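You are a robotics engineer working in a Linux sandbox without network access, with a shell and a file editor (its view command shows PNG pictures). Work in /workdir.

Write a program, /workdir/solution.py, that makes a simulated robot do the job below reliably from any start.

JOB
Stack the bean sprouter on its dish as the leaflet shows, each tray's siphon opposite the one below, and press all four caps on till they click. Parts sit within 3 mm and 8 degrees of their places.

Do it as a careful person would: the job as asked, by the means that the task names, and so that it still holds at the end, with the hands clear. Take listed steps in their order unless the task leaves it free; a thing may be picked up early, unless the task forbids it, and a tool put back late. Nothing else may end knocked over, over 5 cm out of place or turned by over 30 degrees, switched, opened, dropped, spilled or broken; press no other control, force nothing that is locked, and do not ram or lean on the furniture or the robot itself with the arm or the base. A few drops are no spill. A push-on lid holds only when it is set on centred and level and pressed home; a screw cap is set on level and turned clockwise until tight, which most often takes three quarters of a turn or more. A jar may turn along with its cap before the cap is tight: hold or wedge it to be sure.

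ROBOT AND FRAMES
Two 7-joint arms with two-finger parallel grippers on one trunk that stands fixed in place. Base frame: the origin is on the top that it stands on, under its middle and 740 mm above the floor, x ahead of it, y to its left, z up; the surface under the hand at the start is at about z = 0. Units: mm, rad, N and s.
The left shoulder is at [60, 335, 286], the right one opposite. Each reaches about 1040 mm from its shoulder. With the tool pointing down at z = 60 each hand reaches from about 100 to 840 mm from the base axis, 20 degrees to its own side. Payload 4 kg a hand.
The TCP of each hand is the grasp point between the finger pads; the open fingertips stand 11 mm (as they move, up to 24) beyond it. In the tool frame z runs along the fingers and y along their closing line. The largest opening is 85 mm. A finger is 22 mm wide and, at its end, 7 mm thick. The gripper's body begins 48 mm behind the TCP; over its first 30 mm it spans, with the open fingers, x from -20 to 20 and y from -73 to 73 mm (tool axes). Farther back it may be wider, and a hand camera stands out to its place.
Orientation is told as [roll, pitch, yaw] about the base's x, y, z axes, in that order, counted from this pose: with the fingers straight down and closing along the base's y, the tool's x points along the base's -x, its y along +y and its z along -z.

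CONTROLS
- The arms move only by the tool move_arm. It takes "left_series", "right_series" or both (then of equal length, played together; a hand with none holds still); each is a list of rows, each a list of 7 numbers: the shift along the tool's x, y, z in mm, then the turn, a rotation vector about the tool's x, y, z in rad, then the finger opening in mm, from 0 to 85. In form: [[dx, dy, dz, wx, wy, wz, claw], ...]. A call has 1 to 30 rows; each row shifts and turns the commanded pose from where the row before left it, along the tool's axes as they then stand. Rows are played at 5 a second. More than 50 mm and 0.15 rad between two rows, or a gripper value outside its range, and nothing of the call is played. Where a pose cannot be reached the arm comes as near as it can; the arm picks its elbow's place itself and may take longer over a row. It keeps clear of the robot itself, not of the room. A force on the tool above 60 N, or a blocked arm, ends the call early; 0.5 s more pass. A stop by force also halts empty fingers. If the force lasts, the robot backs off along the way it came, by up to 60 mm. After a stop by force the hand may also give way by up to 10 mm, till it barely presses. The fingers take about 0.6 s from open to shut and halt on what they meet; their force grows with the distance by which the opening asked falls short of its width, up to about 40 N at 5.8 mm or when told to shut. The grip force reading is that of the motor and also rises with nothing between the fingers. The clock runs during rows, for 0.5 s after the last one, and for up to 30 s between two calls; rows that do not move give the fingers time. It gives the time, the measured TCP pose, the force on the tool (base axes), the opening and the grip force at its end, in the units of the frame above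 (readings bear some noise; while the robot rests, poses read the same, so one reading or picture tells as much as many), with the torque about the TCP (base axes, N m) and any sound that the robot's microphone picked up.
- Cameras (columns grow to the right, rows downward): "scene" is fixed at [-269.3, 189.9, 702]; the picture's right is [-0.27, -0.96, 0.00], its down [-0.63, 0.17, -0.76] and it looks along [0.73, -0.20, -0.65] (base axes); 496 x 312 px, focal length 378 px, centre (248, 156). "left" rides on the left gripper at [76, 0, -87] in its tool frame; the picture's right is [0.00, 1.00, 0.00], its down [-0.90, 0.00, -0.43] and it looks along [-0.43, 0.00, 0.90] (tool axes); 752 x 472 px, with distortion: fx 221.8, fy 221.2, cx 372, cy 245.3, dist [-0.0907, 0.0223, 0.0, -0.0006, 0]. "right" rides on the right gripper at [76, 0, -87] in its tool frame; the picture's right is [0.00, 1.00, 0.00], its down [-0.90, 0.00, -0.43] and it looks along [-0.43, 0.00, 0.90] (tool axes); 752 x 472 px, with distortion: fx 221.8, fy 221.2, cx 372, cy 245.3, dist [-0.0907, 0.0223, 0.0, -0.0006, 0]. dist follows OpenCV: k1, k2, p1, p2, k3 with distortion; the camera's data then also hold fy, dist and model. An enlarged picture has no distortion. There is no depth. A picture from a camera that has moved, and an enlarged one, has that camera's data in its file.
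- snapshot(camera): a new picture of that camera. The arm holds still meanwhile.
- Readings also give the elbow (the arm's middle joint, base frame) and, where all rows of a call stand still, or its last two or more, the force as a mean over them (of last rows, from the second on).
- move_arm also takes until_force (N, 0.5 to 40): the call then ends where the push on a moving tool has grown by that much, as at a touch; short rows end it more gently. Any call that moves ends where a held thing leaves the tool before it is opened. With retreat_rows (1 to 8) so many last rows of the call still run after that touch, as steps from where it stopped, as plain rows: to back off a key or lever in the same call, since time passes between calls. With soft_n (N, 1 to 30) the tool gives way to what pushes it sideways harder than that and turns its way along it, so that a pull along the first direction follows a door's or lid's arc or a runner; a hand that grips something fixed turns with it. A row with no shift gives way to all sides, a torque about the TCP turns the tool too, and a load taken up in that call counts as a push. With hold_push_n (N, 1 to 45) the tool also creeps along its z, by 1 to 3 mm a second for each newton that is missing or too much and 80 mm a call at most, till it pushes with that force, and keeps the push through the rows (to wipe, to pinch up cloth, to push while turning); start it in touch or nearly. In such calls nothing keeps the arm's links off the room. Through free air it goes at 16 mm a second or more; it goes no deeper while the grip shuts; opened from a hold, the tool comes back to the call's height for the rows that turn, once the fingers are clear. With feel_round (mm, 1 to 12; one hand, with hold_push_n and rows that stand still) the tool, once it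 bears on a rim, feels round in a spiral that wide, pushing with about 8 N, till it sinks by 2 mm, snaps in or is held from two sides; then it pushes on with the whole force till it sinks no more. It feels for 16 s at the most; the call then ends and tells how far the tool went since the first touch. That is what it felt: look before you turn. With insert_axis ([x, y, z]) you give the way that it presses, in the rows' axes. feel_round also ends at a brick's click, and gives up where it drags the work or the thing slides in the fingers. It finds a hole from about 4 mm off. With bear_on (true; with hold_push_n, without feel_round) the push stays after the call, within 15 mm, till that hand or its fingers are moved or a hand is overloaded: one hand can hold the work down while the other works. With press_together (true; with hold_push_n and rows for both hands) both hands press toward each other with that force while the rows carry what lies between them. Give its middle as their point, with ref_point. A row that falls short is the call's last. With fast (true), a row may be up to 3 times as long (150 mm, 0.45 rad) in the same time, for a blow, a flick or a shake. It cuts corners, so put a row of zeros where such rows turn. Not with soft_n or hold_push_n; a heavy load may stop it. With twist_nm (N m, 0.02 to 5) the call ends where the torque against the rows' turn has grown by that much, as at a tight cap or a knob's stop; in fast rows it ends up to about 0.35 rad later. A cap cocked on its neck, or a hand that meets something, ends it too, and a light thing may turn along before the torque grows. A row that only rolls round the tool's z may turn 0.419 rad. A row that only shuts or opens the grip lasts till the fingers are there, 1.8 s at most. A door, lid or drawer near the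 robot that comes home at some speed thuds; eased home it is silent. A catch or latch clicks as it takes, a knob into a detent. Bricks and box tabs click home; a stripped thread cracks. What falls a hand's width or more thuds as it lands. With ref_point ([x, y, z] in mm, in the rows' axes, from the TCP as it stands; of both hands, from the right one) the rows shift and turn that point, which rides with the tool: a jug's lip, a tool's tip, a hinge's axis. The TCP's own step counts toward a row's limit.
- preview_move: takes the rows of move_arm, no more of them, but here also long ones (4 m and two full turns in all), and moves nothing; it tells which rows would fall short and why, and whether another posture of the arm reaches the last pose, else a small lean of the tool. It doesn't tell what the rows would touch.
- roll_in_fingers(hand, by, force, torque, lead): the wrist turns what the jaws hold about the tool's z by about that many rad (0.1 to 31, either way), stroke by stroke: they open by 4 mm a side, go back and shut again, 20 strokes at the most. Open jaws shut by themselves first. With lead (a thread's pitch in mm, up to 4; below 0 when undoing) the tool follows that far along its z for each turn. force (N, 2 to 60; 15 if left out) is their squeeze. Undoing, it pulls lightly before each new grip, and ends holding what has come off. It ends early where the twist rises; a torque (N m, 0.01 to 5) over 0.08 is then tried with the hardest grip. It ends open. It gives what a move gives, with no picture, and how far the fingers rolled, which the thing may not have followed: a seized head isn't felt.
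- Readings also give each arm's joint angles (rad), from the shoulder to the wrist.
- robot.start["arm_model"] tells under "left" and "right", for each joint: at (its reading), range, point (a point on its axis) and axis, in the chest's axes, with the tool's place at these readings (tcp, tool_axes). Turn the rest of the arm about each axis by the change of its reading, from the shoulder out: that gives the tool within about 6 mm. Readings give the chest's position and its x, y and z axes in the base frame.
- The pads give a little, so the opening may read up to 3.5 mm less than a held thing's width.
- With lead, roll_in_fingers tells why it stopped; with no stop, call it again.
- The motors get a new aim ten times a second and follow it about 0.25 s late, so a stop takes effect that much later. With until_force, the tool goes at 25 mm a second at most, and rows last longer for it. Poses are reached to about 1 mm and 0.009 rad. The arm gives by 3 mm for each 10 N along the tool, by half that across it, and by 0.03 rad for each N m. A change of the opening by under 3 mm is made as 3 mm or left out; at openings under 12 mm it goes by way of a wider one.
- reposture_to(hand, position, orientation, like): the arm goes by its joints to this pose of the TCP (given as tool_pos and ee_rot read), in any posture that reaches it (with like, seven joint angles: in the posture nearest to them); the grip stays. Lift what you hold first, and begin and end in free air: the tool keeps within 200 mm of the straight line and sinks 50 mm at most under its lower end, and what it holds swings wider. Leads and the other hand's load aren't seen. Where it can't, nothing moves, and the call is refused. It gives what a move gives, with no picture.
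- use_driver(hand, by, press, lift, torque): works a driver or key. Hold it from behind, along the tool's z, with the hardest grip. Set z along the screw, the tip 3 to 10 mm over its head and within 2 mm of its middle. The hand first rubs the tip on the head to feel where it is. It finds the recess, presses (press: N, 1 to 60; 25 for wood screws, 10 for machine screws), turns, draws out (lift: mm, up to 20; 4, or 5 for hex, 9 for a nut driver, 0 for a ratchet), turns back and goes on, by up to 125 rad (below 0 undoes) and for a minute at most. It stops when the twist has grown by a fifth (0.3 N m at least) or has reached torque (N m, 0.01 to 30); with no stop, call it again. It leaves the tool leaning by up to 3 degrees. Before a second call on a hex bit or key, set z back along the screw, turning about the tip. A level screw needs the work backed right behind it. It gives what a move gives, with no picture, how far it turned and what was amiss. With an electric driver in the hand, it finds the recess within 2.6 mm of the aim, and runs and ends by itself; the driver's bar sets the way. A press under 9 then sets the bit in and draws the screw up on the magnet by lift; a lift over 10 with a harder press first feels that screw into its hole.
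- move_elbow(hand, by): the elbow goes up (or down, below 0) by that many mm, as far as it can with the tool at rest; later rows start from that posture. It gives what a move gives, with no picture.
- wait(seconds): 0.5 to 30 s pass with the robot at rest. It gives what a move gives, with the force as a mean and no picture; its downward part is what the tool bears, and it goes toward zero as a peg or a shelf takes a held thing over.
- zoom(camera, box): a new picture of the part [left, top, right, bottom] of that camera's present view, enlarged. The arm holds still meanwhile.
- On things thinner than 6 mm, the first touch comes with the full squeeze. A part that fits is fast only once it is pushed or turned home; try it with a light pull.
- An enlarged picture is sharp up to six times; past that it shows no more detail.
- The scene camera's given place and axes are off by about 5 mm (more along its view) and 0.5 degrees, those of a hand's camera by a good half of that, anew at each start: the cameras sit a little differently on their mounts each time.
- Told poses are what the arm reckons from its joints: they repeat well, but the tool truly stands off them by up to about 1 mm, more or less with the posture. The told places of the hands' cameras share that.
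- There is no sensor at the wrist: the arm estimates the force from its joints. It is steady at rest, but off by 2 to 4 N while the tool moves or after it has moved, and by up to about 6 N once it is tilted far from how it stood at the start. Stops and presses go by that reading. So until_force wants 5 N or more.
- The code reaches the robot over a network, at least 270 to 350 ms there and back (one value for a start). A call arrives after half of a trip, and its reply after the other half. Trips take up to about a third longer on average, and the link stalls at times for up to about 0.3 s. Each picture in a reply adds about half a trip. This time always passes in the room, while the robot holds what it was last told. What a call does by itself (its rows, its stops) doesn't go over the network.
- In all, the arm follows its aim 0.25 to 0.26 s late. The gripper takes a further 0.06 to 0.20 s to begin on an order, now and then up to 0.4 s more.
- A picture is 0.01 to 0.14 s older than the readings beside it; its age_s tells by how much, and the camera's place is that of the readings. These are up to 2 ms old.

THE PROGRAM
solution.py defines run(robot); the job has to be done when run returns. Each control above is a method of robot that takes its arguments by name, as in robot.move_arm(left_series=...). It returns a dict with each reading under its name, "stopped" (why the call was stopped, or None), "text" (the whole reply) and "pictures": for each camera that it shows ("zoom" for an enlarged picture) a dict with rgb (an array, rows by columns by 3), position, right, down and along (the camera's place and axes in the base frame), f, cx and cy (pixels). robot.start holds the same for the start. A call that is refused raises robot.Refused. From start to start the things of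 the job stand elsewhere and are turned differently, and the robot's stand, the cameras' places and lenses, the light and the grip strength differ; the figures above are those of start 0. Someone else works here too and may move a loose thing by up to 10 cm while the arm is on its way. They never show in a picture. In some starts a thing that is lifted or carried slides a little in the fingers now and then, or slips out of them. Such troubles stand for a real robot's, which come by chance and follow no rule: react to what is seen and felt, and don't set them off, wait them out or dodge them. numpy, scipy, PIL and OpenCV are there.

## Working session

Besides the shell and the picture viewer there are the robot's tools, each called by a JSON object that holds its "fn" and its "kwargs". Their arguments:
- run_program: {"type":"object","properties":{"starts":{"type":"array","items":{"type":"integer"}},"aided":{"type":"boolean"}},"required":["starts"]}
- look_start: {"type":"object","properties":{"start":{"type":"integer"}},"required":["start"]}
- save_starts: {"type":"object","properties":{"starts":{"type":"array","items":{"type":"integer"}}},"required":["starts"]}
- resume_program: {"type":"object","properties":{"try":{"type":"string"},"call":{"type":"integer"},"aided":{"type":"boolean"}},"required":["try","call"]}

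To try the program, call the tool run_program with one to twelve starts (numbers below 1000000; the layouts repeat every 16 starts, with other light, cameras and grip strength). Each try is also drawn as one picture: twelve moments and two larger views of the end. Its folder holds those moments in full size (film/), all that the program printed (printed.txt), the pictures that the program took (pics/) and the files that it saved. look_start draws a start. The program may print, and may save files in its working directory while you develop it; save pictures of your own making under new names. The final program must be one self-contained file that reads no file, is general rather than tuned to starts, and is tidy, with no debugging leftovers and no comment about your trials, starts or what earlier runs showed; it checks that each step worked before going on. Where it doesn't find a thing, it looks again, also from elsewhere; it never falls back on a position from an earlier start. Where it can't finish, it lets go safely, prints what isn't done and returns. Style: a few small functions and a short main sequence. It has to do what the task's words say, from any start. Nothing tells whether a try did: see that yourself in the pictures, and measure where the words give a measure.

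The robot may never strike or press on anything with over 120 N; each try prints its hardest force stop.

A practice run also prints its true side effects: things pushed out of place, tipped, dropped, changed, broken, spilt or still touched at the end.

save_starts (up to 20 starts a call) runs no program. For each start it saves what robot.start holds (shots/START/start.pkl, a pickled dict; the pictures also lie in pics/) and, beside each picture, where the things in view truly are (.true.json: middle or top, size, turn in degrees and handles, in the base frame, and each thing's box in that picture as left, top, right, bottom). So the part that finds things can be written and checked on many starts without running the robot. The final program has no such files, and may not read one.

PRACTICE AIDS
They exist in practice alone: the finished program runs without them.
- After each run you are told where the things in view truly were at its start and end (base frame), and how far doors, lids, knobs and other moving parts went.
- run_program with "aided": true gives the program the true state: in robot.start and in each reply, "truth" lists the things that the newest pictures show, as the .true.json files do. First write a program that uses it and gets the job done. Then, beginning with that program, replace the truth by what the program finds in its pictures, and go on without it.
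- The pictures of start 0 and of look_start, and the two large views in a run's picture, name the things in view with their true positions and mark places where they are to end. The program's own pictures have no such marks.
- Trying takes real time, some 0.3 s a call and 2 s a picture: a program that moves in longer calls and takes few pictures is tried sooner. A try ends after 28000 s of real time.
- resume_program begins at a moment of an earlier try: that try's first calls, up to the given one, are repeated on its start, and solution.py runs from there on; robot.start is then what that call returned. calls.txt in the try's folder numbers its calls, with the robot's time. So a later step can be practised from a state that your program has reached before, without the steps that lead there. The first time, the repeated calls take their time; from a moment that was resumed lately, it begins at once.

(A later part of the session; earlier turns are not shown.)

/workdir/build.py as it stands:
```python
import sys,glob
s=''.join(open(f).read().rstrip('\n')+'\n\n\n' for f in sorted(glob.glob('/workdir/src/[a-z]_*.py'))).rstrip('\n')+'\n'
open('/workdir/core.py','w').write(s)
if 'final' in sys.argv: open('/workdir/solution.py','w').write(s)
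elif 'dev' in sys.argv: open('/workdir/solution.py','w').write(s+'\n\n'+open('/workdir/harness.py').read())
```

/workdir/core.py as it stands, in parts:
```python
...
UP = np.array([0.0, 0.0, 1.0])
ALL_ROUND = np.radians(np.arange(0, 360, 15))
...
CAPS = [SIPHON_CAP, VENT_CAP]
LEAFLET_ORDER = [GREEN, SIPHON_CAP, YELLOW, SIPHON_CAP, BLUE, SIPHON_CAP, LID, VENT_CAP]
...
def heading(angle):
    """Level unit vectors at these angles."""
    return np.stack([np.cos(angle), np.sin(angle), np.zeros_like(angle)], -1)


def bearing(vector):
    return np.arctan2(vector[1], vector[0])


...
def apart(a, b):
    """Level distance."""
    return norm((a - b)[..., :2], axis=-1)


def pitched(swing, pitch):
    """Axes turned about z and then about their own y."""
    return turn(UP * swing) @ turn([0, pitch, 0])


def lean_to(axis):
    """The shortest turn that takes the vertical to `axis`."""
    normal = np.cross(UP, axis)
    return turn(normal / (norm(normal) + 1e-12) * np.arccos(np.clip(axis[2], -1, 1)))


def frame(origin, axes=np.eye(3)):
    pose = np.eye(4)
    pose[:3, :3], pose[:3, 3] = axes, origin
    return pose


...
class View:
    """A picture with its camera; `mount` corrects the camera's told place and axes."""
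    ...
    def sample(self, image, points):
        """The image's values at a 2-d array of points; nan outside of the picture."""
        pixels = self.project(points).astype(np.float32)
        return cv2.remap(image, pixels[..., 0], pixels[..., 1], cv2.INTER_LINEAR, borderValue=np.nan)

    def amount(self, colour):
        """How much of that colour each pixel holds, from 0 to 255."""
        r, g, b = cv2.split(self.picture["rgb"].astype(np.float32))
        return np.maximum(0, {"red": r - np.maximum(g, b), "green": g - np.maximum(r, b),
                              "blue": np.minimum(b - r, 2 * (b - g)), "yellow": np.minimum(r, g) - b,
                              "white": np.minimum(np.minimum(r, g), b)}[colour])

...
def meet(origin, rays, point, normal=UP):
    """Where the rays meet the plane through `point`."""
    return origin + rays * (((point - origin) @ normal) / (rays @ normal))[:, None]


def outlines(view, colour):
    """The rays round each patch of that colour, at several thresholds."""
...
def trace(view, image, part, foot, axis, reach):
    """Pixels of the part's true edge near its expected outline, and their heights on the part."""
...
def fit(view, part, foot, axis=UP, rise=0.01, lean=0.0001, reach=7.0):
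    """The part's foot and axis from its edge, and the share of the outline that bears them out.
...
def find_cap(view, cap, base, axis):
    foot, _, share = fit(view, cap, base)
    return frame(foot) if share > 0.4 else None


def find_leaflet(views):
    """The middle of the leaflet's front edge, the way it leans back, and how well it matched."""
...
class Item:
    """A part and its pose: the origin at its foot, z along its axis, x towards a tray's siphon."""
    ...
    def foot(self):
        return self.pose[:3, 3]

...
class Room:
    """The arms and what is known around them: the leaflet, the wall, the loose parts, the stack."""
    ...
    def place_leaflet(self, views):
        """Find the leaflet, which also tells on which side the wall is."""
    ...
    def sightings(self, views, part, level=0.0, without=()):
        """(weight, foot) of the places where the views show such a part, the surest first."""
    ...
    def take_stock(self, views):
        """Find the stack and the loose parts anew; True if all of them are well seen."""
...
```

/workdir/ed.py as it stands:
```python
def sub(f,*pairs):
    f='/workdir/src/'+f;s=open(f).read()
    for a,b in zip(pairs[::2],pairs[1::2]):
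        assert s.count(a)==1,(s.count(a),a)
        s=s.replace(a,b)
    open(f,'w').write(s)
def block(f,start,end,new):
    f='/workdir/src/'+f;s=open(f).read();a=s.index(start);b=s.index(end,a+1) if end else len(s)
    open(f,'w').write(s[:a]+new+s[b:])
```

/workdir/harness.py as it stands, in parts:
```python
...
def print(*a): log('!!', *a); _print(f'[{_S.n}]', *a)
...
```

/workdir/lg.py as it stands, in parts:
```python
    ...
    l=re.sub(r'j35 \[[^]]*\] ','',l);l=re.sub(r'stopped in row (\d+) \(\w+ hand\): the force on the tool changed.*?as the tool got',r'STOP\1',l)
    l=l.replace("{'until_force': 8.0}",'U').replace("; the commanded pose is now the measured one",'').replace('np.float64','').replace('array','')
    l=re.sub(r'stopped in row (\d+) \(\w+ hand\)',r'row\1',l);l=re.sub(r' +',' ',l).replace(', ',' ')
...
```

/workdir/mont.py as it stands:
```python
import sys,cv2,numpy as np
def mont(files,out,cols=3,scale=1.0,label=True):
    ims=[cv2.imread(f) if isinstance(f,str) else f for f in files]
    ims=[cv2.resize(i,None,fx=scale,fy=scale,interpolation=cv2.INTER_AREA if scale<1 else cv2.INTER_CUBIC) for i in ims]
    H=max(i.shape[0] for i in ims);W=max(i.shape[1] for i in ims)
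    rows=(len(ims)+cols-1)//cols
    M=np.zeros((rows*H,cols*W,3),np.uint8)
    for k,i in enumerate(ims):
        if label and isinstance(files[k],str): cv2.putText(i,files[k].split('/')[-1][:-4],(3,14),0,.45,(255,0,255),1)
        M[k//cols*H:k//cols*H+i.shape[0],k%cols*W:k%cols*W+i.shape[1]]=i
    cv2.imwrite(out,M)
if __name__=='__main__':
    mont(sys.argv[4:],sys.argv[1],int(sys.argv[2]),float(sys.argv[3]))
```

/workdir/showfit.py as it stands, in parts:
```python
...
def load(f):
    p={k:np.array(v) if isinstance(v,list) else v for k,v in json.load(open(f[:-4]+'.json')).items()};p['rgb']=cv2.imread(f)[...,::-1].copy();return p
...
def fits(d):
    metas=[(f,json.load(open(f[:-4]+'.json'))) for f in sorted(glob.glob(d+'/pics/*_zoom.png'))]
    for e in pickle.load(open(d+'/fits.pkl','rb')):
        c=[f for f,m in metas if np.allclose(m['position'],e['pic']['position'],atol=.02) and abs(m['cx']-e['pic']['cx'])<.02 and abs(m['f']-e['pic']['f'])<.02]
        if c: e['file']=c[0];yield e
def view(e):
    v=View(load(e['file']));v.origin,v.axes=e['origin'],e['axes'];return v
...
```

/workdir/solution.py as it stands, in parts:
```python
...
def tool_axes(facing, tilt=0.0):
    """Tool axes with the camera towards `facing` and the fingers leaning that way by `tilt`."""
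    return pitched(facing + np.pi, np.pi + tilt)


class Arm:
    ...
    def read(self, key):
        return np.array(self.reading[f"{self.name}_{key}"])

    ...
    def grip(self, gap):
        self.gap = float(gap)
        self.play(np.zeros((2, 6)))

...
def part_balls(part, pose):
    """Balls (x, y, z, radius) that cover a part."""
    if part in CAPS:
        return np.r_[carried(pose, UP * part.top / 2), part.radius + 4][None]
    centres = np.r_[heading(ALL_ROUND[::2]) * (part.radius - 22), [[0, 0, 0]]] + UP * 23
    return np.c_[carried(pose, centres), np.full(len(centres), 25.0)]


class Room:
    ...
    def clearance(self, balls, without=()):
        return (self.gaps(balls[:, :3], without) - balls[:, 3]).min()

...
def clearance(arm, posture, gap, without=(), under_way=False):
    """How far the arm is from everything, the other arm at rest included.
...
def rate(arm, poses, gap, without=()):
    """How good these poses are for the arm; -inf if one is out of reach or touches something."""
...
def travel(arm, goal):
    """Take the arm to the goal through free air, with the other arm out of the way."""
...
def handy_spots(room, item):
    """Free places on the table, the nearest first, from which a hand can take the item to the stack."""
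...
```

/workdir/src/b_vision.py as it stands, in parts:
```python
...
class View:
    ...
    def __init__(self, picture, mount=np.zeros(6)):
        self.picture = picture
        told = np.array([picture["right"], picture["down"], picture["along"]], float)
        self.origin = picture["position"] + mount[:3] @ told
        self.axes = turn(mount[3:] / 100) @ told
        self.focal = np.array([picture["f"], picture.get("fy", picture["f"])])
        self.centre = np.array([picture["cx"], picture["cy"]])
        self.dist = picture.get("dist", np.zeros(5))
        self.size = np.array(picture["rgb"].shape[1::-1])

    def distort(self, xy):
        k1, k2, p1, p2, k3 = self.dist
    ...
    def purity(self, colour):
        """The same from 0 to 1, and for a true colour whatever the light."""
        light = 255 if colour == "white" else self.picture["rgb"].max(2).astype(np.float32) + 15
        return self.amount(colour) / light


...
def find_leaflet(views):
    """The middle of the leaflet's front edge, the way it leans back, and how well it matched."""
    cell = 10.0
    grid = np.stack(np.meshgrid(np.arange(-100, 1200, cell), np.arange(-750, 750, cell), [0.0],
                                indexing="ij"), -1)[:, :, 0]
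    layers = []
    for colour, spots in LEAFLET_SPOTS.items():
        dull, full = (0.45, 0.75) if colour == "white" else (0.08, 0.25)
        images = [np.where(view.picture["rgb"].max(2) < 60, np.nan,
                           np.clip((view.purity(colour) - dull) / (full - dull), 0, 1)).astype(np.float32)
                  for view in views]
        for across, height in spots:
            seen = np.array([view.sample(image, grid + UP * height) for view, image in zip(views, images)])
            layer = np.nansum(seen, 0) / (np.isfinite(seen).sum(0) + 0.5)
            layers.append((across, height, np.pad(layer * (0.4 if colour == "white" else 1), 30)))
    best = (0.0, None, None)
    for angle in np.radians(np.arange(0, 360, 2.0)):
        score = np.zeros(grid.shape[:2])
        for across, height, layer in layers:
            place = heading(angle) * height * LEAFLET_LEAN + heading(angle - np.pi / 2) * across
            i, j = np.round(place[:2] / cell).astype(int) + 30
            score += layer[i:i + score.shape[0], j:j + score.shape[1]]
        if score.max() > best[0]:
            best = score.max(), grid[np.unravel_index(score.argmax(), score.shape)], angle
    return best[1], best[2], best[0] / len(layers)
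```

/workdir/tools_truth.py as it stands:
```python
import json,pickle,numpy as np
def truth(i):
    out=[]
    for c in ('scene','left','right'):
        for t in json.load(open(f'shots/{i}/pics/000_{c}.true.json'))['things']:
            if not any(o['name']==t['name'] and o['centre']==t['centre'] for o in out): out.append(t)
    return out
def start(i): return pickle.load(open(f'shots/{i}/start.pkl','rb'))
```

View /workdir/runs/020_start9/film.png

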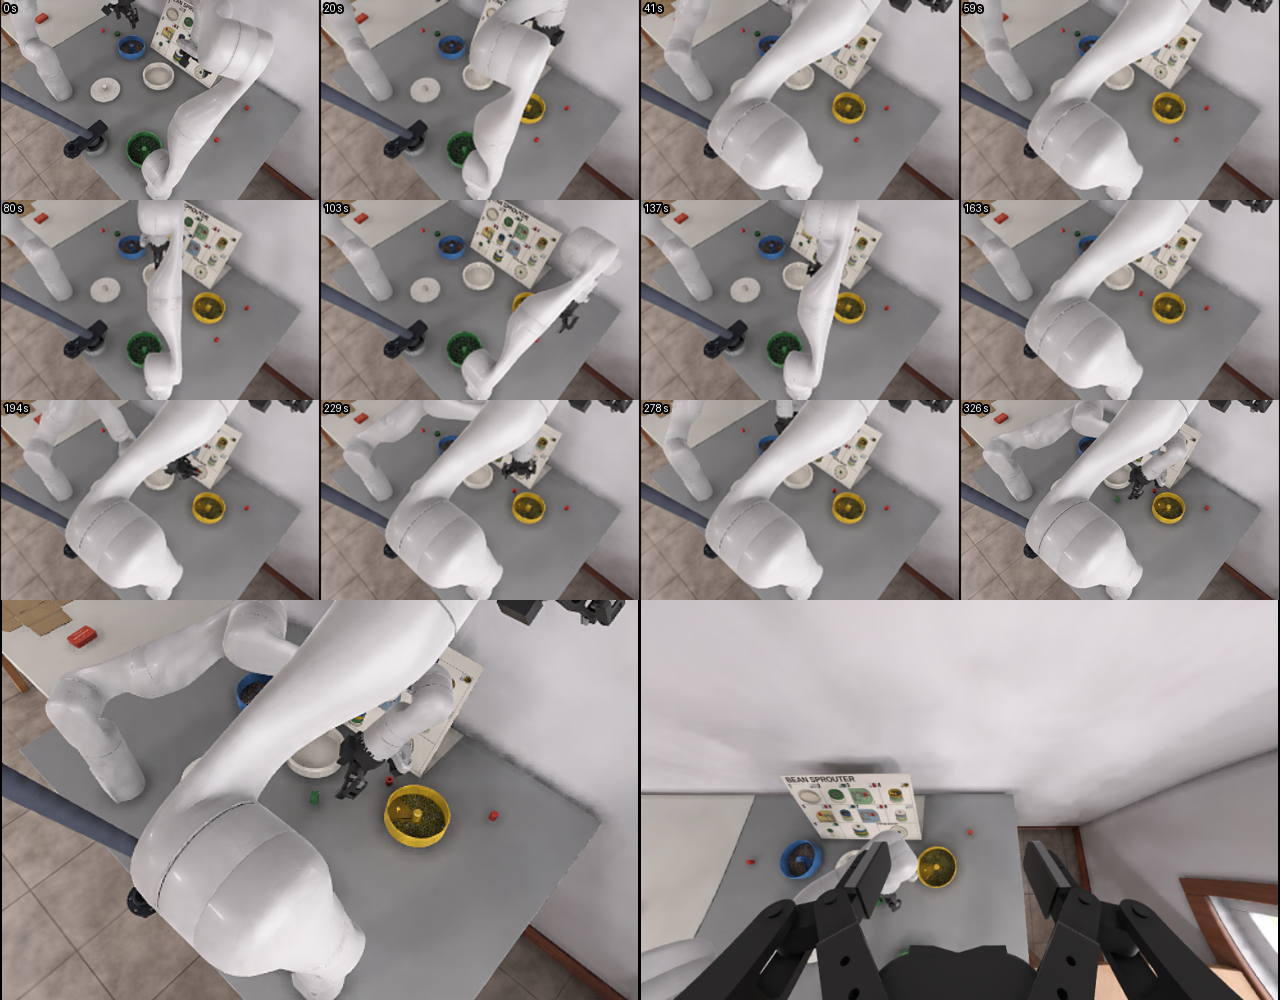

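```bash
cd /workdir; cp -r src keep/src_v3; cat > /tmp/e.py <<'E'
from ed import *
block('b_vision.py','def spot(','def trace(','''def match(view, rays, part, level, axis):
    """How badly an outline fits the part if it rests at that level with that axis; and its base."""
    around = heading(ALL_ROUND)
    design, half = np.c_[around[:, :2], np.ones(len(around))], (part.high - part.low) / 2
    middle = UP * (level + (part.low + half if axis[2] else part.radius))
    seen = (meet(view.origin, rays, middle) @ around.T).max(0)
    middle = middle + seen @ around * 2 / len(around)
    ring = middle - view.origin + part.radius * around @ lean_to(axis).T
    excess = seen - (meet(view.origin, np.r_[ring - axis * half, ring + axis * half], middle) @ around.T).max(0)
    x, y, swell = circle = excess @ design / (design ** 2).sum(0)
    pixel = norm(middle - view.origin) / view.focal[0]
    error = np.hypot(np.std(design @ circle - excess) * 2, swell + 0.4 * pixel)
    return error / (1.3 + 0.5 * pixel + 0.025 * part.radius), np.array([middle[0] + x, middle[1] + y, level])


def spot(view, part, level=0.0):
    """(misfit, base) of all that has the part's outline, if it rests at that level."""
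    found = []
    for rays in outlines(view, part.colour):
        found.append(match(view, rays, part, level, UP))
        for axis in heading(ALL_ROUND[:12:2]) if part in CAPS and found[-1][0] < 5 else []:
            misfit, base = match(view, rays, part, level, axis)
            found.append((misfit + 0.7, base))
    found = sorted((entry for entry in found if entry[0] < 1.5), key=lambda entry: entry[0])
    return [entry for index, entry in enumerate(found)
            if all(apart(entry[1], other) > part.radius for _, other in found[:index])]


''')
block('b_vision.py','def find_cap(','def find_leaflet(','''def find_cap(view, cap, base, expected):
    """The pose of a cap that stands, lies or is upside down near `base`; None if it is not seen.

    The dark hole tells its open end. Where no end shows, its axis is taken to point as `expected`.
    """
    axis, (found, _, share) = UP, fit(view, cap, base)
    if share < 0.7:
        ways = [(*match(view, rays, cap, base[2], axis), axis) for rays in outlines(view, cap.colour)
                for axis in [UP, *heading(np.radians(np.arange(0, 180, 3)))]]
        misfit, found, axis = min((way for way in ways if apart(way[1], base) < 25),
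                                  key=lambda way: way[0], default=(np.inf, base, UP))
        if misfit > 1.3:
            return None
    middle = found + UP * (cap.top / 2 if axis[2] else cap.radius)
    facing = axis @ (view.origin - middle) / norm(view.origin - middle)
    axis = axis * np.sign(facing)
    rings = np.array([0.3, 0.75])[:, None, None] * cap.radius * heading(ALL_ROUND) @ lean_to(axis).T
    hole, face = np.median(view.sample(view.amount(cap.colour), middle + axis * cap.top / 2 + rings), 1)
    find_cap.info = share, hole / face, facing, share < 0.7 and misfit
    if hole < 0.6 * face if abs(facing) > 0.3 else axis @ expected < 0:
        axis = -axis
    return frame(middle - axis * cap.top / 2, pitched(bearing(axis), np.arccos(axis[2])))


''')
E
PYTHONPATH=. python3 /tmp/e.py; python3 build.py dev; cat > t18.py <<'E'
import pickle,sys,time
from core import *
np.set_printoptions(precision=2,suppress=True,linewidth=200)
P={p.name:p for p in CAPS}
for d in sys.argv[1:]:
  for e in pickle.load(open(d+'/caps.pkl','rb')):
    cap=P[e['part']];it=Item(cap,np.zeros(3));it.pose=e['pose'];b=it.base*[1,1,0]
    s=[(round(m,2),x[:2].round(1).tolist()) for m,x in spot(View(e['snap'],e['mount']),cap) if apart(x,b)<40]
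    if s: b=np.r_[s[0][1],0]
    t=time.time();find_cap.info=None;r=find_cap(View(e['zoom'],e['mount']),cap,b,UP)
    if r is not None: it.pose=r
    print(e['n'],e['tag'],e['true'] and (e['true'][1][:2],e['true'][3]),s,None if r is None else (it.base[:2],it.axis),np.array(find_cap.info))
E
python3 t18.py runs/020_start8 runs/020_start9 | sed 's/np.float64//g;s/array//g'
```

```text
46 up ((505.0, 208.0), 0) [((0.27), [504.4, 208.0])] (([504.4 , 207.86]), ([0., 0., 1.])) [1.   1.02 0.92 0.  ]
49 hover ((505.0, 208.0), 0) [((0.4), [505.3, 207.7])] (([504.89, 207.81]), ([0., 0., 1.])) [0.86 1.03 0.57 0.  ]
63 lying ((218.0, -107.0), 90) [((1.05), [218.0, -106.8])] (([ 217.99, -107.06]), ([-0.36,  0.93,  0.  ])) [0.44 1.1  0.08 0.48]
66 lying ((218.0, -107.0), 90) [((0.64), [218.8, -108.6])] (([ 218.16, -107.39]), ([ 0.31, -0.95,  0.  ])) [ 0.3   1.11 -0.38  0.33]
69 lying ((218.0, -107.0), 90) [] (([ 217.88, -107.65]), ([ 0.36, -0.93,  0.  ])) [ 0.22  1.78 -0.01  0.52]
72 lying ((218.0, -107.0), 90) [] (([ 218.22, -106.84]), ([ 0.31, -0.95,  0.  ])) [ 0.25  1.76 -0.15  0.43]
75 lying ((218.0, -107.0), 90) [((0.51), [219.1, -108.1])] (([ 218.34, -107.4 ]), ([ 0.31, -0.95,  0.  ])) [ 0.35  1.35 -0.21  0.41]
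78 hover ((218.0, -107.0), 90) [((0.57), [219.6, -110.0])] (([ 218.52, -107.73]), ([ 0.36, -0.93,  0.  ])) [ 0.48  0.72 -0.77  0.17]
92 inverted ((217.0, -300.0), 180) [((0.27), [217.0, -301.0])] (([ 216.46, -300.49]), ([-0., -0., -1.])) [1.   0.49 0.77 0.  ]
98 inverted ((217.0, -300.0), 180) [((0.28), [216.9, -299.0])] (([ 216.59, -299.1 ]), ([-0., -0., -1.])) [1.   0.42 0.93 0.  ]
101 inverted ((217.0, -300.0), 180) [((0.35), [215.8, -300.0])] (([ 216.11, -300.4 ]), ([-0., -0., -1.])) [0.97 0.43 0.93 0.  ]
104 inverted ((217.0, -300.0), 180) [((0.31), [217.8, -299.7])] (([ 217.69, -299.38]), ([-0., -0., -1.])) [1.   0.45 0.93 0.  ]
107 inverted ((217.0, -300.0), 180) [((0.28), [217.5, -299.7])] (([ 216.82, -299.64]), ([-0., -0., -1.])) [0.97 0.36 0.98 0.  ]
116 up ((442.0, 528.0), 0) [((0.38), [441.8, 528.1])] (([441.96, 527.54]), ([0., 0., 1.])) [0.91 0.99 0.92 0.  ]
120 hover ((442.0, 528.0), 0) [((0.95), [442.1, 529.7])] (([441.49, 528.33]), ([0., 0., 1.])) [0.67 1.02 0.57 0.86]
136 lying ((221.0, -100.0), 90) [] (([ 220.9 , -100.39]), ([-0.21,  0.98,  0.  ])) [0.21 1.05 0.06 0.42]
139 lying ((221.0, -100.0), 90) [] (([ 220.92, -100.29]), ([ 0.21, -0.98,  0.  ])) [ 0.32  0.77 -0.41  0.27]
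142 lying ((221.0, -100.0), 90) [] (([ 220.89, -100.59]), ([-0.21,  0.98,  0.  ])) [0.28 1.02 0.03 0.48]
145 lying ((221.0, -100.0), 90) [] (([221.45, -99.89]), ([ 0.21, -0.98,  0.  ])) [ 0.31  1.18 -0.21  0.36]
148 lying ((221.0, -100.0), 90) [] (([ 221.34, -100.57]), ([ 0.21, -0.98,  0.  ])) [ 0.24  1.03 -0.22  0.38]
151 hover ((221.0, -100.0), 90) [((0.69), [219.4, -94.1])] (([ 221.23, -100.84]), ([ 0.31, -0.95,  0.  ])) [ 0.49  0.73 -0.71  0.29]
168 inverted ((482.0, -134.0), 180) [((0.38), [482.6, -134.3])] (([ 482.05, -134.01]), ([-0., -0., -1.])) [0.82 0.42 0.86 0.  ]
174 inverted ((482.0, -134.0), 180) [((0.52), [481.3, -132.6])] (([ 481.17, -132.99]), ([-0., -0., -1.])) [0.65 0.33 0.93 0.33]
177 inverted ((482.0, -134.0), 180) [((0.42), [480.8, -134.3])] (([ 481.22, -134.42]), ([-0., -0., -1.])) [0.62 0.27 0.93 0.32]
180 inverted ((482.0, -134.0), 180) [((0.38), [482.2, -132.8])] (([ 482.28, -132.48]), ([-0., -0., -1.])) [0.74 0.39 0.93 0.  ]
183 inverted ((482.0, -134.0), 180) [((0.51), [482.3, -133.0])] (([ 481.35, -133.34]), ([-0., -0., -1.])) [0.73 0.26 0.98 0.  ]
44 up ((377.0, -368.0), 0) [((0.25), [376.9, -367.6])] (([ 376.68, -367.57]), ([0., 0., 1.])) [1.   1.02 0.93 0.  ]
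47 hover ((377.0, -368.0), 0) [((0.33), [376.8, -367.6])] (([ 376.87, -367.8 ]), ([0., 0., 1.])) [0.83 1.   0.58 0.  ]
60 lying ((454.0, -98.0), 90) [((1.29), [454.1, -97.4])] (([454.07, -97.88]), ([-0.84, -0.54,  0.  ])) [ 0.39  1.04 -0.07  0.52]
63 lying ((454.0, -98.0), 90) [((0.64), [455.1, -97.3])] (([454.41, -97.97]), ([0.84, 0.54, 0.  ])) [0.44 1.23 0.38 0.27]
66 lying ((454.0, -98.0), 90) [((1.4), [454.1, -97.8])] (([454.88, -97.96]), ([0.84, 0.54, 0.  ])) [0.26 1.31 0.02 0.52]
69 lying ((454.0, -98.0), 90) [((1.35), [454.5, -97.8])] (([453.79, -97.39]), ([0.84, 0.54, 0.  ])) [0.28 1.61 0.14 0.42]
72 lying ((454.0, -98.0), 90) [((0.46), [454.7, -97.7])] (([454.39, -97.94]), ([0.84, 0.54, 0.  ])) [0.42 1.5  0.21 0.36]
77 hover ((454.0, -98.0), 90) [((0.59), [455.9, -97.0])] (([454.41, -98.52]), ([0.84, 0.54, 0.  ])) [0.6  0.8  0.76 0.15]
94 inverted ((512.0, -134.0), 177) [((0.33), [513.2, -137.9])] (([ 512.36, -137.51]), ([-0., -0., -1.])) [0.98 0.58 0.74 0.  ]
101 inverted ((512.0, -134.0), 177) [((0.41), [510.5, -134.9])] (([ 510.42, -135.27]), ([-0., -0., -1.])) [0.72 0.48 0.94 0.  ]
104 inverted ((512.0, -134.0), 177) [((0.43), [509.9, -137.5])] (([ 510.57, -137.26]), ([-0., -0., -1.])) [0.98 0.48 0.93 0.  ]
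107 inverted ((512.0, -134.0), 177) [((0.47), [512.2, -135.1])] (([ 511.67, -134.73]), ([-0., -0., -1.])) [0.65 0.53 0.94 0.36]
110 inverted ((512.0, -134.0), 177) [((0.47), [511.4, -135.4])] (([ 510.47, -135.42]), ([-0., -0., -1.])) [0.49 0.55 0.98 0.35]
118 up ((515.0, 447.0), 0) [((0.58), [514.2, 446.6])] (([514.68, 446.25]), ([0., 0., 1.])) [0.83 1.03 0.93 0.  ]
121 hover ((515.0, 447.0), 0) [] (([514.62, 445.88]), ([0., 0., 1.])) [0.72 0.93 0.58 0.  ]
136 lying None [((1.37), [349.0, -38.0])] (([348.93, -37.69]), ([-0.54,  0.84,  0.  ])) [0.22 0.98 0.09 0.38]
139 lying None [((1.21), [349.2, -38.0])] (([348.88, -37.51]), ([ 0.54, -0.84,  0.  ])) [ 0.29  0.74 -0.38  0.28]
142 lying None [] (([348.72, -37.94]), ([ 0.59, -0.81,  0.  ])) [ 0.33  1.3  -0.01  0.47]
145 lying None [((1.32), [348.5, -37.6])] (([349.04, -37.08]), ([ 0.54, -0.84,  0.  ])) [ 0.3   1.46 -0.17  0.4 ]
148 lying None [((1.17), [348.7, -37.8])] (([348.34, -37.65]), ([ 0.54, -0.84,  0.  ])) [ 0.24  0.99 -0.22  0.34]
151 hover None [((0.82), [344.9, -31.9])] (([348.77, -37.98]), ([-0.59,  0.81,  0.  ])) [ 0.48  0.59 -0.78  0.34]
```

```bash
cd /workdir; cat > t19.py <<'E'
import pickle,sys,time,glob
from showfit import *
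P={p.name:p for p in CAPS}
def stats(view,cap,base,axis):
    middle = base + UP * (cap.top / 2 if abs(axis[2])>.5 else cap.radius)
    facing = axis @ (view.origin - middle) / norm(view.origin - middle);axis=axis*np.sign(facing)
    rings = np.array([0.1,0.25,0.4,0.75])[:, None, None] * cap.radius * heading(ALL_ROUND) @ lean_to(axis).T
    out=[abs(facing)]
    for im in (view.amount(cap.colour),view.picture['rgb'].max(2).astype(np.float32)):
        s=view.sample(im, middle + axis * cap.top / 2 + rings)
        out+=[np.percentile(s[:3],15)/np.median(s[3]),np.percentile(s[:3],15)/np.percentile(s[3],25)]
    return np.array(out)
for d in ('runs/020_start8','runs/020_start9'):
  for e in pickle.load(open(d+'/caps.pkl','rb')):
    cap=P[e['part']];it=Item(cap,np.zeros(3));it.pose=e['pose'];b=it.base*[1,1,0];v=View(e['zoom'],e['mount'])
    it.pose=find_cap(v,cap,b,UP);s=stats(v,cap,it.base,it.axis);sn=View(e['snap'],e['mount']);m=''
    if abs(it.axis[2])<.5:
        r=[rays for rays in outlines(sn,cap.colour) if apart(match(sn,rays,cap,0,UP)[1],b)<25]
        m=np.array([min(match(sn,x,cap,0,a)[0] for x in r for a in A) for A in ([UP],heading(ALL_ROUND[:12:2]),heading(ALL_ROUND[:12]))])
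    if s[0]>.3 or len(m): print(e['n'],e['tag'],s if s[0]>.3 else '',m)
R=[]
for d in sorted(glob.glob('runs/01[368]_*')):
    for e in fits(d):
        if e['part'] in P and abs(e['args'][0][2])<1 and len(e['args'])<3 and e['out'][2]>.3: R.append([e['part']=='vent cap',e['out'][2],*stats(view(e),P[e['part']],e['out'][0],UP)])
R=np.array(R)
for k in (0,1): print(k,(R[:,0]==k).sum(),'\n',np.sort(R[R[:,0]==k,1:],0)[:4])
E
python3 t19.py
```

```text
46 up [0.92 1.01 1.08 0.97 1.06] 
49 hover [0.57 1.02 1.05 0.99 1.06] 
63 lying  [1.05 1.03 0.69]
66 lying [0.38 0.82 0.95 0.61 0.67] [0.64 0.71 0.53]
69 lying  [1.52 0.97 0.7 ]
72 lying  [1.58 1.01 0.62]
75 lying  [0.51 0.82 0.48]
78 hover [0.77 0.53 0.55 0.41 0.43] [0.57 0.8  0.57]
92 inverted [0.77 0.39 0.4  0.25 0.25] 
98 inverted [0.93 0.27 0.28 0.22 0.22] 
101 inverted [0.93 0.33 0.33 0.25 0.25] 
104 inverted [0.93 0.29 0.29 0.22 0.23] 
107 inverted [0.98 0.2  0.2  0.18 0.18] 
116 up [0.92 0.97 1.   0.97 1.01] 
120 hover [0.57 0.94 1.1  0.93 0.98] 
136 lying  [2.18 1.61 0.53]
139 lying [0.41 0.62 0.71 0.34 0.36] [1.65 0.95 0.39]
142 lying  [1.92 1.49 0.61]
145 lying  [1.71 1.09 0.54]
148 lying  [1.65 0.97 0.62]
151 hover [0.71 0.58 0.63 0.36 0.38] [0.69 0.74 0.37]
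168 inverted [0.86 0.33 0.33 0.24 0.25] 
174 inverted [0.93 0.2  0.2  0.28 0.28] 
177 inverted [0.93 0.21 0.21 0.21 0.21] 
180 inverted [0.93 0.25 0.26 0.33 0.33] 
183 inverted [0.98 0.2  0.21 0.33 0.33] 
44 up [0.93 1.01 1.06 0.98 1.05] 
47 hover [0.58 0.93 1.04 0.99 1.12] 
60 lying  [1.31 0.59 0.59]
63 lying [0.38 0.99 1.13 0.65 0.75] [0.64 0.46 0.46]
66 lying  [1.67 0.7  0.7 ]
69 lying  [1.62 0.65 0.65]
72 lying  [0.46 0.53 0.53]
77 hover [0.76 0.68 0.78 0.49 0.57] [0.59 0.42 0.42]
94 inverted [0.74 0.47 0.47 0.35 0.35] 
101 inverted [0.94 0.39 0.4  0.31 0.31] 
104 inverted [0.93 0.37 0.38 0.28 0.28] 
107 inverted [0.94 0.37 0.37 0.29 0.29] 
110 inverted [0.98 0.21 0.21 0.2  0.2 ] 
118 up [0.93 0.99 1.01 0.98 1.  ] 
121 hover [0.58 0.82 1.1  0.97 1.07] 
136 lying  [2.19 0.67 0.67]
139 lying [0.38 0.59 0.64 0.36 0.38] [1.7  0.51 0.51]
142 lying  [1.86 0.84 0.84]
145 lying  [1.82 0.62 0.62]
148 lying  [1.79 0.47 0.47]
151 hover [0.78 0.46 0.49 0.29 0.31] [0.82 0.81 0.79]
0 25 
 [[0.86 0.87 0.97 0.99 0.95 0.98]
 [0.93 0.92 0.98 1.02 0.96 0.98]
 [0.94 0.92 0.98 1.04 0.96 1.01]
 [0.95 0.92 0.99 1.05 0.96 1.02]]
1 8 
 [[0.62 0.92 0.96 0.98 0.95 0.98]
 [0.78 0.93 0.96 0.98 0.97 0.98]
 [0.88 0.93 0.96 0.99 0.97 1.  ]
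 [0.91 0.93 0.96 1.01 0.97 1.  ]]
```

```bash
cd /workdir; cat > /tmp/e.py <<'E'
from ed import *
sub('b_vision.py','''        for axis in heading(ALL_ROUND[:12:2]) if part in CAPS and found[-1][0] < 5 else []:
            misfit, base = match(view, rays, part, level, axis)
            found.append((misfit + 0.7, base))
''','''        for axis in heading(ALL_ROUND[:12]) if part in CAPS and 0.8 < found[-1][0] < 3 else []:
            misfit, base = match(view, rays, part, level, axis)
            found.append((misfit + 0.4, base))
''','''    rings = np.array([0.3, 0.75])[:, None, None] * cap.radius * heading(ALL_ROUND) @ lean_to(axis).T
    hole, face = np.median(view.sample(view.amount(cap.colour), middle + axis * cap.top / 2 + rings), 1)
    find_cap.info = share, hole / face, facing, share < 0.7 and misfit
    if hole < 0.6 * face if abs(facing) > 0.3 else axis @ expected < 0:
        axis = -axis
''','''    rings = np.multiply.outer([0.1, 0.25, 0.4, 0.75], cap.radius * heading(ALL_ROUND) @ lean_to(axis).T)
    *hole, face = view.sample(view.brightness, middle + axis * cap.top / 2 + rings)
    if np.percentile(hole, 15) < 0.75 * np.median(face) if abs(facing) > 0.35 else axis @ expected < 0:
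        axis = -axis
''','''        self.size = np.array(picture["rgb"].shape[1::-1])
''','''        self.size = np.array(picture["rgb"].shape[1::-1])
        self.brightness = picture["rgb"].max(2).astype(np.float32)
''','''        light = 255 if colour == "white" else self.picture["rgb"].max(2).astype(np.float32) + 15
        return self.amount(colour) / light
''','''        return self.amount(colour) / (255 if colour == "white" else self.brightness + 15)
''','''np.where(view.picture["rgb"].max(2) < 60, np.nan,''','''np.where(view.brightness < 60, np.nan,''')
E
PYTHONPATH=. python3 /tmp/e.py; python3 build.py dev; sed -i 's/,np.array(find_cap.info))/)/' t18.py; python3 t18.py runs/020_start8 runs/020_start9 | sed 's/np.float64//g;s/array//g' | grep -v inverted | cut -c1-140
cat > t20.py <<'E'
import sys,time,importlib,glob,pickle,numpy as np
C=importlib.import_module(sys.argv[1])
from tools_truth import start
np.set_printoptions(precision=2,suppress=True,linewidth=200)
class M:
    def __init__(s,i): s.start=start(i%16)
for i in range(16):
    S,T=pickle.load(open(glob.glob(f'runs/01[01]_start{16+i}/snaps.pkl')[0],'rb'));views=[C.View(s['pic']) for s in S]
    if i==0: print(len(views),T[0] if isinstance(T,list) else list(T.items())[:2])
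    room=C.Room(M(i));room.place_leaflet(views);t=time.time();ok=room.take_stock(views);t=time.time()-t
    items=room.stack+room.loose;out=[]
    for part in [C.DISH,*dict.fromkeys(C.LEAFLET_ORDER)]:
        n=max(1,C.LEAFLET_ORDER.count(part));w=[p[0] for p in room.sightings(views,part,0.0,[x for x in items if x.part.radius<=part.radius and (x.part is part or x.part in C.CAPS)])]+[0]*4
        out.append('%.1f/%.1f'%(w[n-1],w[n]))
    TT=list(T.values()) if isinstance(T,dict) else T
    err=max(min(np.hypot(*(np.array(e['centre'][:2])-x.foot[:2])) for e in TT) for x in items)
    print(i,ok,'%.1fs err %.0f'%(t,err),*out)
E
cat keep/src_v3/[a-z]_*.py > core_v3.py; (python3 t20.py core_v3 > m1.txt 2>&1 &); python3 t20.py core > m2.txt 2>&1; sleep 3; cut -c1-200 m1.txt m2.txt
```

```text
46 up ((505.0, 208.0), 0) [((0.27), [504.4, 208.0])] (([504.4 , 207.86]), ([0., 0., 1.]))
49 hover ((505.0, 208.0), 0) [((0.4), [505.3, 207.7])] (([504.89, 207.81]), ([0., 0., 1.]))
63 lying ((218.0, -107.0), 90) [((1.05), [218.0, -106.8])] (([ 217.99, -107.06]), ([-0.36,  0.93,  0.  ]))
66 lying ((218.0, -107.0), 90) [((0.64), [218.8, -108.6])] (([ 218.16, -107.39]), ([-0.31,  0.95,  0.  ]))
69 lying ((218.0, -107.0), 90) [((1.1), [217.9, -106.8])] (([ 217.88, -107.65]), ([ 0.36, -0.93,  0.  ]))
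72 lying ((218.0, -107.0), 90) [((1.02), [217.8, -107.2])] (([ 218.22, -106.84]), ([ 0.31, -0.95,  0.  ]))
75 lying ((218.0, -107.0), 90) [((0.51), [219.1, -108.1])] (([ 218.34, -107.4 ]), ([ 0.31, -0.95,  0.  ]))
78 hover ((218.0, -107.0), 90) [((0.57), [219.6, -110.0])] (([ 218.52, -107.73]), ([-0.36,  0.93,  0.  ]))
116 up ((442.0, 528.0), 0) [((0.38), [441.8, 528.1])] (([441.96, 527.54]), ([0., 0., 1.]))
120 hover ((442.0, 528.0), 0) [((0.95), [442.1, 529.7])] (([441.49, 528.33]), ([0., 0., 1.]))
136 lying ((221.0, -100.0), 90) [((0.93), [221.1, -100.7])] (([ 220.9 , -100.39]), ([-0.21,  0.98,  0.  ]))
139 lying ((221.0, -100.0), 90) [((0.79), [221.3, -100.6])] (([ 220.92, -100.29]), ([-0.21,  0.98,  0.  ]))
142 lying ((221.0, -100.0), 90) [((1.01), [221.0, -100.2])] (([ 220.89, -100.59]), ([-0.21,  0.98,  0.  ]))
145 lying ((221.0, -100.0), 90) [((0.94), [221.0, -100.5])] (([221.45, -99.89]), ([ 0.21, -0.98,  0.  ]))
148 lying ((221.0, -100.0), 90) [((1.02), [221.7, -100.7])] (([ 221.34, -100.57]), ([ 0.21, -0.98,  0.  ]))
151 hover ((221.0, -100.0), 90) [((0.69), [219.4, -94.1])] (([ 221.23, -100.84]), ([-0.31,  0.95,  0.  ]))
44 up ((377.0, -368.0), 0) [((0.25), [376.9, -367.6])] (([ 376.68, -367.57]), ([0., 0., 1.]))
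47 hover ((377.0, -368.0), 0) [((0.33), [376.8, -367.6])] (([ 376.87, -367.8 ]), ([0., 0., 1.]))
60 lying ((454.0, -98.0), 90) [((0.99), [454.1, -97.4])] (([454.07, -97.88]), ([-0.84, -0.54,  0.  ]))
63 lying ((454.0, -98.0), 90) [((0.64), [455.1, -97.3])] (([454.41, -97.97]), ([-0.84, -0.54,  0.  ]))
66 lying ((454.0, -98.0), 90) [((1.1), [454.1, -97.8])] (([454.88, -97.96]), ([0.84, 0.54, 0.  ]))
69 lying ((454.0, -98.0), 90) [((1.05), [454.5, -97.8])] (([453.79, -97.39]), ([0.84, 0.54, 0.  ]))
72 lying ((454.0, -98.0), 90) [((0.46), [454.7, -97.7])] (([454.39, -97.94]), ([0.84, 0.54, 0.  ]))
77 hover ((454.0, -98.0), 90) [((0.59), [455.9, -97.0])] (([454.41, -98.52]), ([-0.84, -0.54,  0.  ]))
118 up ((515.0, 447.0), 0) [((0.58), [514.2, 446.6])] (([514.68, 446.25]), ([0., 0., 1.]))
121 hover ((515.0, 447.0), 0) [] (([514.62, 445.88]), ([0., 0., 1.]))
136 lying None [((1.07), [349.0, -38.0])] (([348.93, -37.69]), ([-0.54,  0.84,  0.  ]))
139 lying None [((0.91), [349.2, -38.0])] (([348.88, -37.51]), ([-0.54,  0.84,  0.  ]))
142 lying None [((1.24), [348.3, -37.2])] (([348.72, -37.94]), ([ 0.59, -0.81,  0.  ]))
145 lying None [((1.02), [348.5, -37.6])] (([349.04, -37.08]), ([ 0.54, -0.84,  0.  ]))
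148 lying None [((0.87), [348.7, -37.8])] (([348.34, -37.65]), ([ 0.54, -0.84,  0.  ]))
151 hover None [((0.82), [344.9, -31.9])] (([348.77, -37.98]), ([-0.59,  0.81,  0.  ]))
6 {'name': 'drip dish', 'centre': [511.0, -67.0, 18.0], 'size': [158.0, 158.0, 36.0], 'yaw': -102.0, 'tilt': 0, 'foot_top_z': [0.0, 36.0]}
0 True 1.3s err 9 5.5/0.0 6.0/0.0 3.3/0.2 5.2/0.0 2.3/0.0 4.9/0.0 2.4/0.0
1 True 1.4s err 6 4.7/0.0 3.3/0.0 2.3/0.1 2.4/0.0 3.6/0.0 5.3/0.0 2.8/0.0
2 True 1.3s err 6 4.3/0.0 4.5/0.0 3.5/0.2 4.7/0.0 2.1/0.0 2.9/0.0 1.9/0.0
3 True 1.4s err 10 1.6/0.0 3.5/0.0 4.9/0.0 5.6/0.0 3.3/0.0 6.2/0.0 5.1/0.0
4 True 1.5s err 11 4.9/0.0 6.1/0.0 5.4/0.5 4.2/0.0 4.9/0.0 6.2/0.0 5.5/0.0
5 True 1.3s err 8 1.8/0.0 3.2/0.0 3.8/0.0 5.9/0.0 4.9/0.0 3.7/0.0 5.0/0.0
6 False 1.4s err 7 0.4/0.0 4.7/0.0 1.6/0.0 2.2/0.0 6.4/0.0 6.5/0.0 5.4/0.0
7 True 1.4s err 8 5.6/0.0 6.1/0.0 2.0/0.0 5.9/0.0 2.3/0.0 3.2/0.0 6.0/0.0
8 True 1.4s err 10 5.8/0.0 5.9/0.0 5.5/0.1 4.5/0.0 5.0/0.0 6.3/0.0 4.5/0.0
9 True 1.2s err 10 5.6/0.0 3.5/0.0 4.6/0.0 5.4/0.0 5.9/0.0 5.1/0.0 4.0/0.0
10 True 1.4s err 5 3.1/0.0 3.6/0.0 1.9/0.0 1.6/0.0 5.9/0.0 3.1/0.0 3.3/0.0
11 True 1.3s err 5 2.5/0.0 5.7/0.0 5.5/0.0 6.0/0.0 5.2/0.0 4.0/0.0 3.2/0.0
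12 True 1.4s err 8 4.0/0.0 1.6/0.0 2.1/0.0 1.3/0.0 5.3/0.0 6.7/0.0 5.6/0.0
13 True 1.2s err 7 1.5/0.0 6.2/0.0 3.7/0.0 4.7/0.0 6.3/0.0 6.5/0.0 3.4/0.0
14 True 1.5s err 11 5.7/0.0 5.8/0.0 2.0/0.1 2.9/0.0 4.2/0.0 6.2/0.0 2.3/0.0
15 False 1.3s err 4 3.5/0.0 2.4/0.0 3.2/0.4 0.2/0.0 4.3/0.0 6.6/0.0 2.5/0.0
```

```bash
cd /workdir; sleep 15; cut -c1-200 m1.txt m2.txt | tail -17
```

```text
6 {'name': 'drip dish', 'centre': [511.0, -67.0, 18.0], 'size': [158.0, 158.0, 36.0], 'yaw': -102.0, 'tilt': 0, 'foot_top_z': [0.0, 36.0]}
0 True 1.3s err 9 5.5/0.0 6.0/0.0 3.3/0.2 5.2/0.0 2.3/0.0 4.9/0.0 2.4/0.0
1 True 1.4s err 6 4.7/0.0 3.3/0.0 2.3/0.1 2.4/0.0 3.6/0.0 5.3/0.0 2.8/0.0
2 True 1.3s err 6 4.3/0.0 4.5/0.0 3.5/0.2 4.7/0.0 2.1/0.0 2.9/0.0 1.9/0.0
3 True 1.4s err 10 1.6/0.0 3.5/0.0 4.9/0.0 5.6/0.0 3.3/0.0 6.2/0.0 5.1/0.0
4 True 1.5s err 11 4.9/0.0 6.1/0.0 5.4/0.5 4.2/0.0 4.9/0.0 6.2/0.0 5.5/0.0
5 True 1.3s err 8 1.8/0.0 3.2/0.0 3.8/0.0 5.9/0.0 4.9/0.0 3.7/0.0 5.0/0.0
6 False 1.4s err 7 0.4/0.0 4.7/0.0 1.6/0.0 2.2/0.0 6.4/0.0 6.5/0.0 5.4/0.0
7 True 1.4s err 8 5.6/0.0 6.1/0.0 2.0/0.0 5.9/0.0 2.3/0.0 3.2/0.0 6.0/0.0
8 True 1.4s err 10 5.8/0.0 5.9/0.0 5.5/0.1 4.5/0.0 5.0/0.0 6.3/0.0 4.5/0.0
9 True 1.2s err 10 5.6/0.0 3.5/0.0 4.6/0.0 5.4/0.0 5.9/0.0 5.1/0.0 4.0/0.0
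10 True 1.4s err 5 3.1/0.0 3.6/0.0 1.9/0.0 1.6/0.0 5.9/0.0 3.1/0.0 3.3/0.0
11 True 1.3s err 5 2.5/0.0 5.7/0.0 5.5/0.0 6.0/0.0 5.2/0.0 4.0/0.0 3.2/0.0
12 True 1.4s err 8 4.0/0.0 1.6/0.0 2.1/0.0 1.3/0.0 5.3/0.0 6.7/0.0 5.6/0.0
13 True 1.2s err 7 1.5/0.0 6.2/0.0 3.7/0.0 4.7/0.0 6.3/0.0 6.5/0.0 3.4/0.0
14 True 1.5s err 11 5.7/0.0 5.8/0.0 2.0/0.1 2.9/0.0 4.2/0.0 6.2/0.0 2.3/0.0
15 False 1.3s err 4 3.5/0.0 2.4/0.0 3.2/0.4 0.2/0.0 4.3/0.0 6.6/0.0 2.5/0.0
```

```bash
cd /workdir; cut -c1-200 m1.txt | tail -17
```

```text
6 {'name': 'drip dish', 'centre': [511.0, -67.0, 18.0], 'size': [158.0, 158.0, 36.0], 'yaw': -102.0, 'tilt': 0, 'foot_top_z': [0.0, 36.0]}
0 True 1.4s err 9 5.6/0.0 6.0/0.0 3.3/0.2 5.1/0.0 2.3/0.0 4.9/0.0 2.4/0.0
1 True 1.5s err 6 4.8/0.0 3.3/0.0 2.3/0.1 2.4/0.0 3.6/0.0 5.3/0.0 2.8/0.0
2 True 1.4s err 6 4.3/0.0 4.4/0.0 3.5/0.2 4.7/0.0 2.1/0.0 2.9/0.0 1.9/0.0
3 True 1.6s err 10 1.6/0.0 3.6/0.0 5.0/0.0 5.6/0.0 3.3/0.0 6.2/0.0 5.1/0.0
4 True 1.6s err 11 5.0/0.0 6.2/0.0 5.4/0.5 4.2/0.0 4.9/0.0 6.2/0.0 5.5/0.0
5 True 1.5s err 8 1.9/0.0 3.2/0.0 3.8/0.0 5.8/0.0 4.9/0.0 3.7/0.0 5.0/0.0
6 False 1.3s err 7 0.4/0.0 4.7/0.0 1.7/0.0 2.2/0.0 6.4/0.0 6.5/0.0 5.4/0.0
7 True 1.4s err 8 5.6/0.0 6.2/0.0 2.0/0.0 5.9/0.0 2.3/0.0 3.2/0.0 6.0/0.0
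8 True 1.5s err 10 5.9/0.0 5.9/0.0 5.5/0.0 4.5/0.0 5.0/0.0 6.3/0.0 4.5/0.0
9 True 1.4s err 10 5.7/0.0 3.5/0.0 4.6/0.0 5.3/0.0 5.8/0.0 5.1/0.0 4.0/0.0
10 True 1.5s err 5 3.3/0.0 3.5/0.0 1.9/0.0 1.7/0.0 5.9/0.0 3.1/0.0 3.3/0.0
11 True 1.4s err 5 2.6/0.0 5.7/0.0 5.5/0.0 5.9/0.0 5.1/0.0 4.0/0.0 3.2/0.0
12 True 1.6s err 8 4.1/0.0 1.7/0.0 2.1/0.0 1.2/0.0 5.3/0.0 6.7/0.0 5.6/0.0
13 True 1.4s err 7 1.6/0.0 6.2/0.0 3.4/0.0 4.7/0.0 6.2/0.0 6.5/0.0 3.4/0.0
14 True 1.5s err 11 5.8/0.0 5.8/0.0 2.0/0.1 2.9/0.0 4.1/0.0 6.2/0.0 2.3/0.0
15 False 1.4s err 4 3.6/0.0 2.4/0.0 3.2/0.4 0.2/0.0 4.4/0.0 6.6/0.0 2.4/0.0
```

```bash
cd /workdir; cat > probe4.py <<'E'
_line_up = line_up
_drops = []
def line_up(arm):
    room, item = arm.room, arm.load
    step = len(LEAFLET_ORDER) - len(room.todo)
    rng = np.random.default_rng(int(room.stack[0].foot[0] / 10) + step)
    if item.part in CAPS and step not in _drops:
        _drops.append(step)
        kind = {1: 'tray', 3: 'table', 5: 'stack', 7: 'table'}[step]
        if kind == 'table':
            spots = [s for s in handy_spots(room, item) if room.clearance(part_balls(item.part, frame(s)), [item]) > 50]
            poses = [frame(s + UP * 110, tool_axes(bearing(s - arm.shoulder), 0.7)) for s in spots]
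        else:
            hosts = [room.stack[-1]] if kind == 'stack' else [i for i in room.loose if i.part in TRAYS]
            poses = [frame(h.foot + UP * 105 + heading(rng.uniform(0, 6.3)) * rng.uniform(10, 50), tool_axes(bearing(h.foot - arm.shoulder), 0.2)) for h in hosts]
        poses = [p for p in poses if rate(arm, [p], 40) > -np.inf]
        if poses:
            travel(arm, poses[0]); print('DROP', kind, item.part.name, poses[0][:3, 3].round())
            arm.grip(item.part.width + 15)
    return _line_up(arm)
E
python3 build.py dev; cat probe4.py >> solution.py; sed -i 's/return .%s from %s to/return '"'"'%s from %s to/' harness.py; python3 -c "import ast;ast.parse(open('solution.py').read())"
```

```text
(no output)
```

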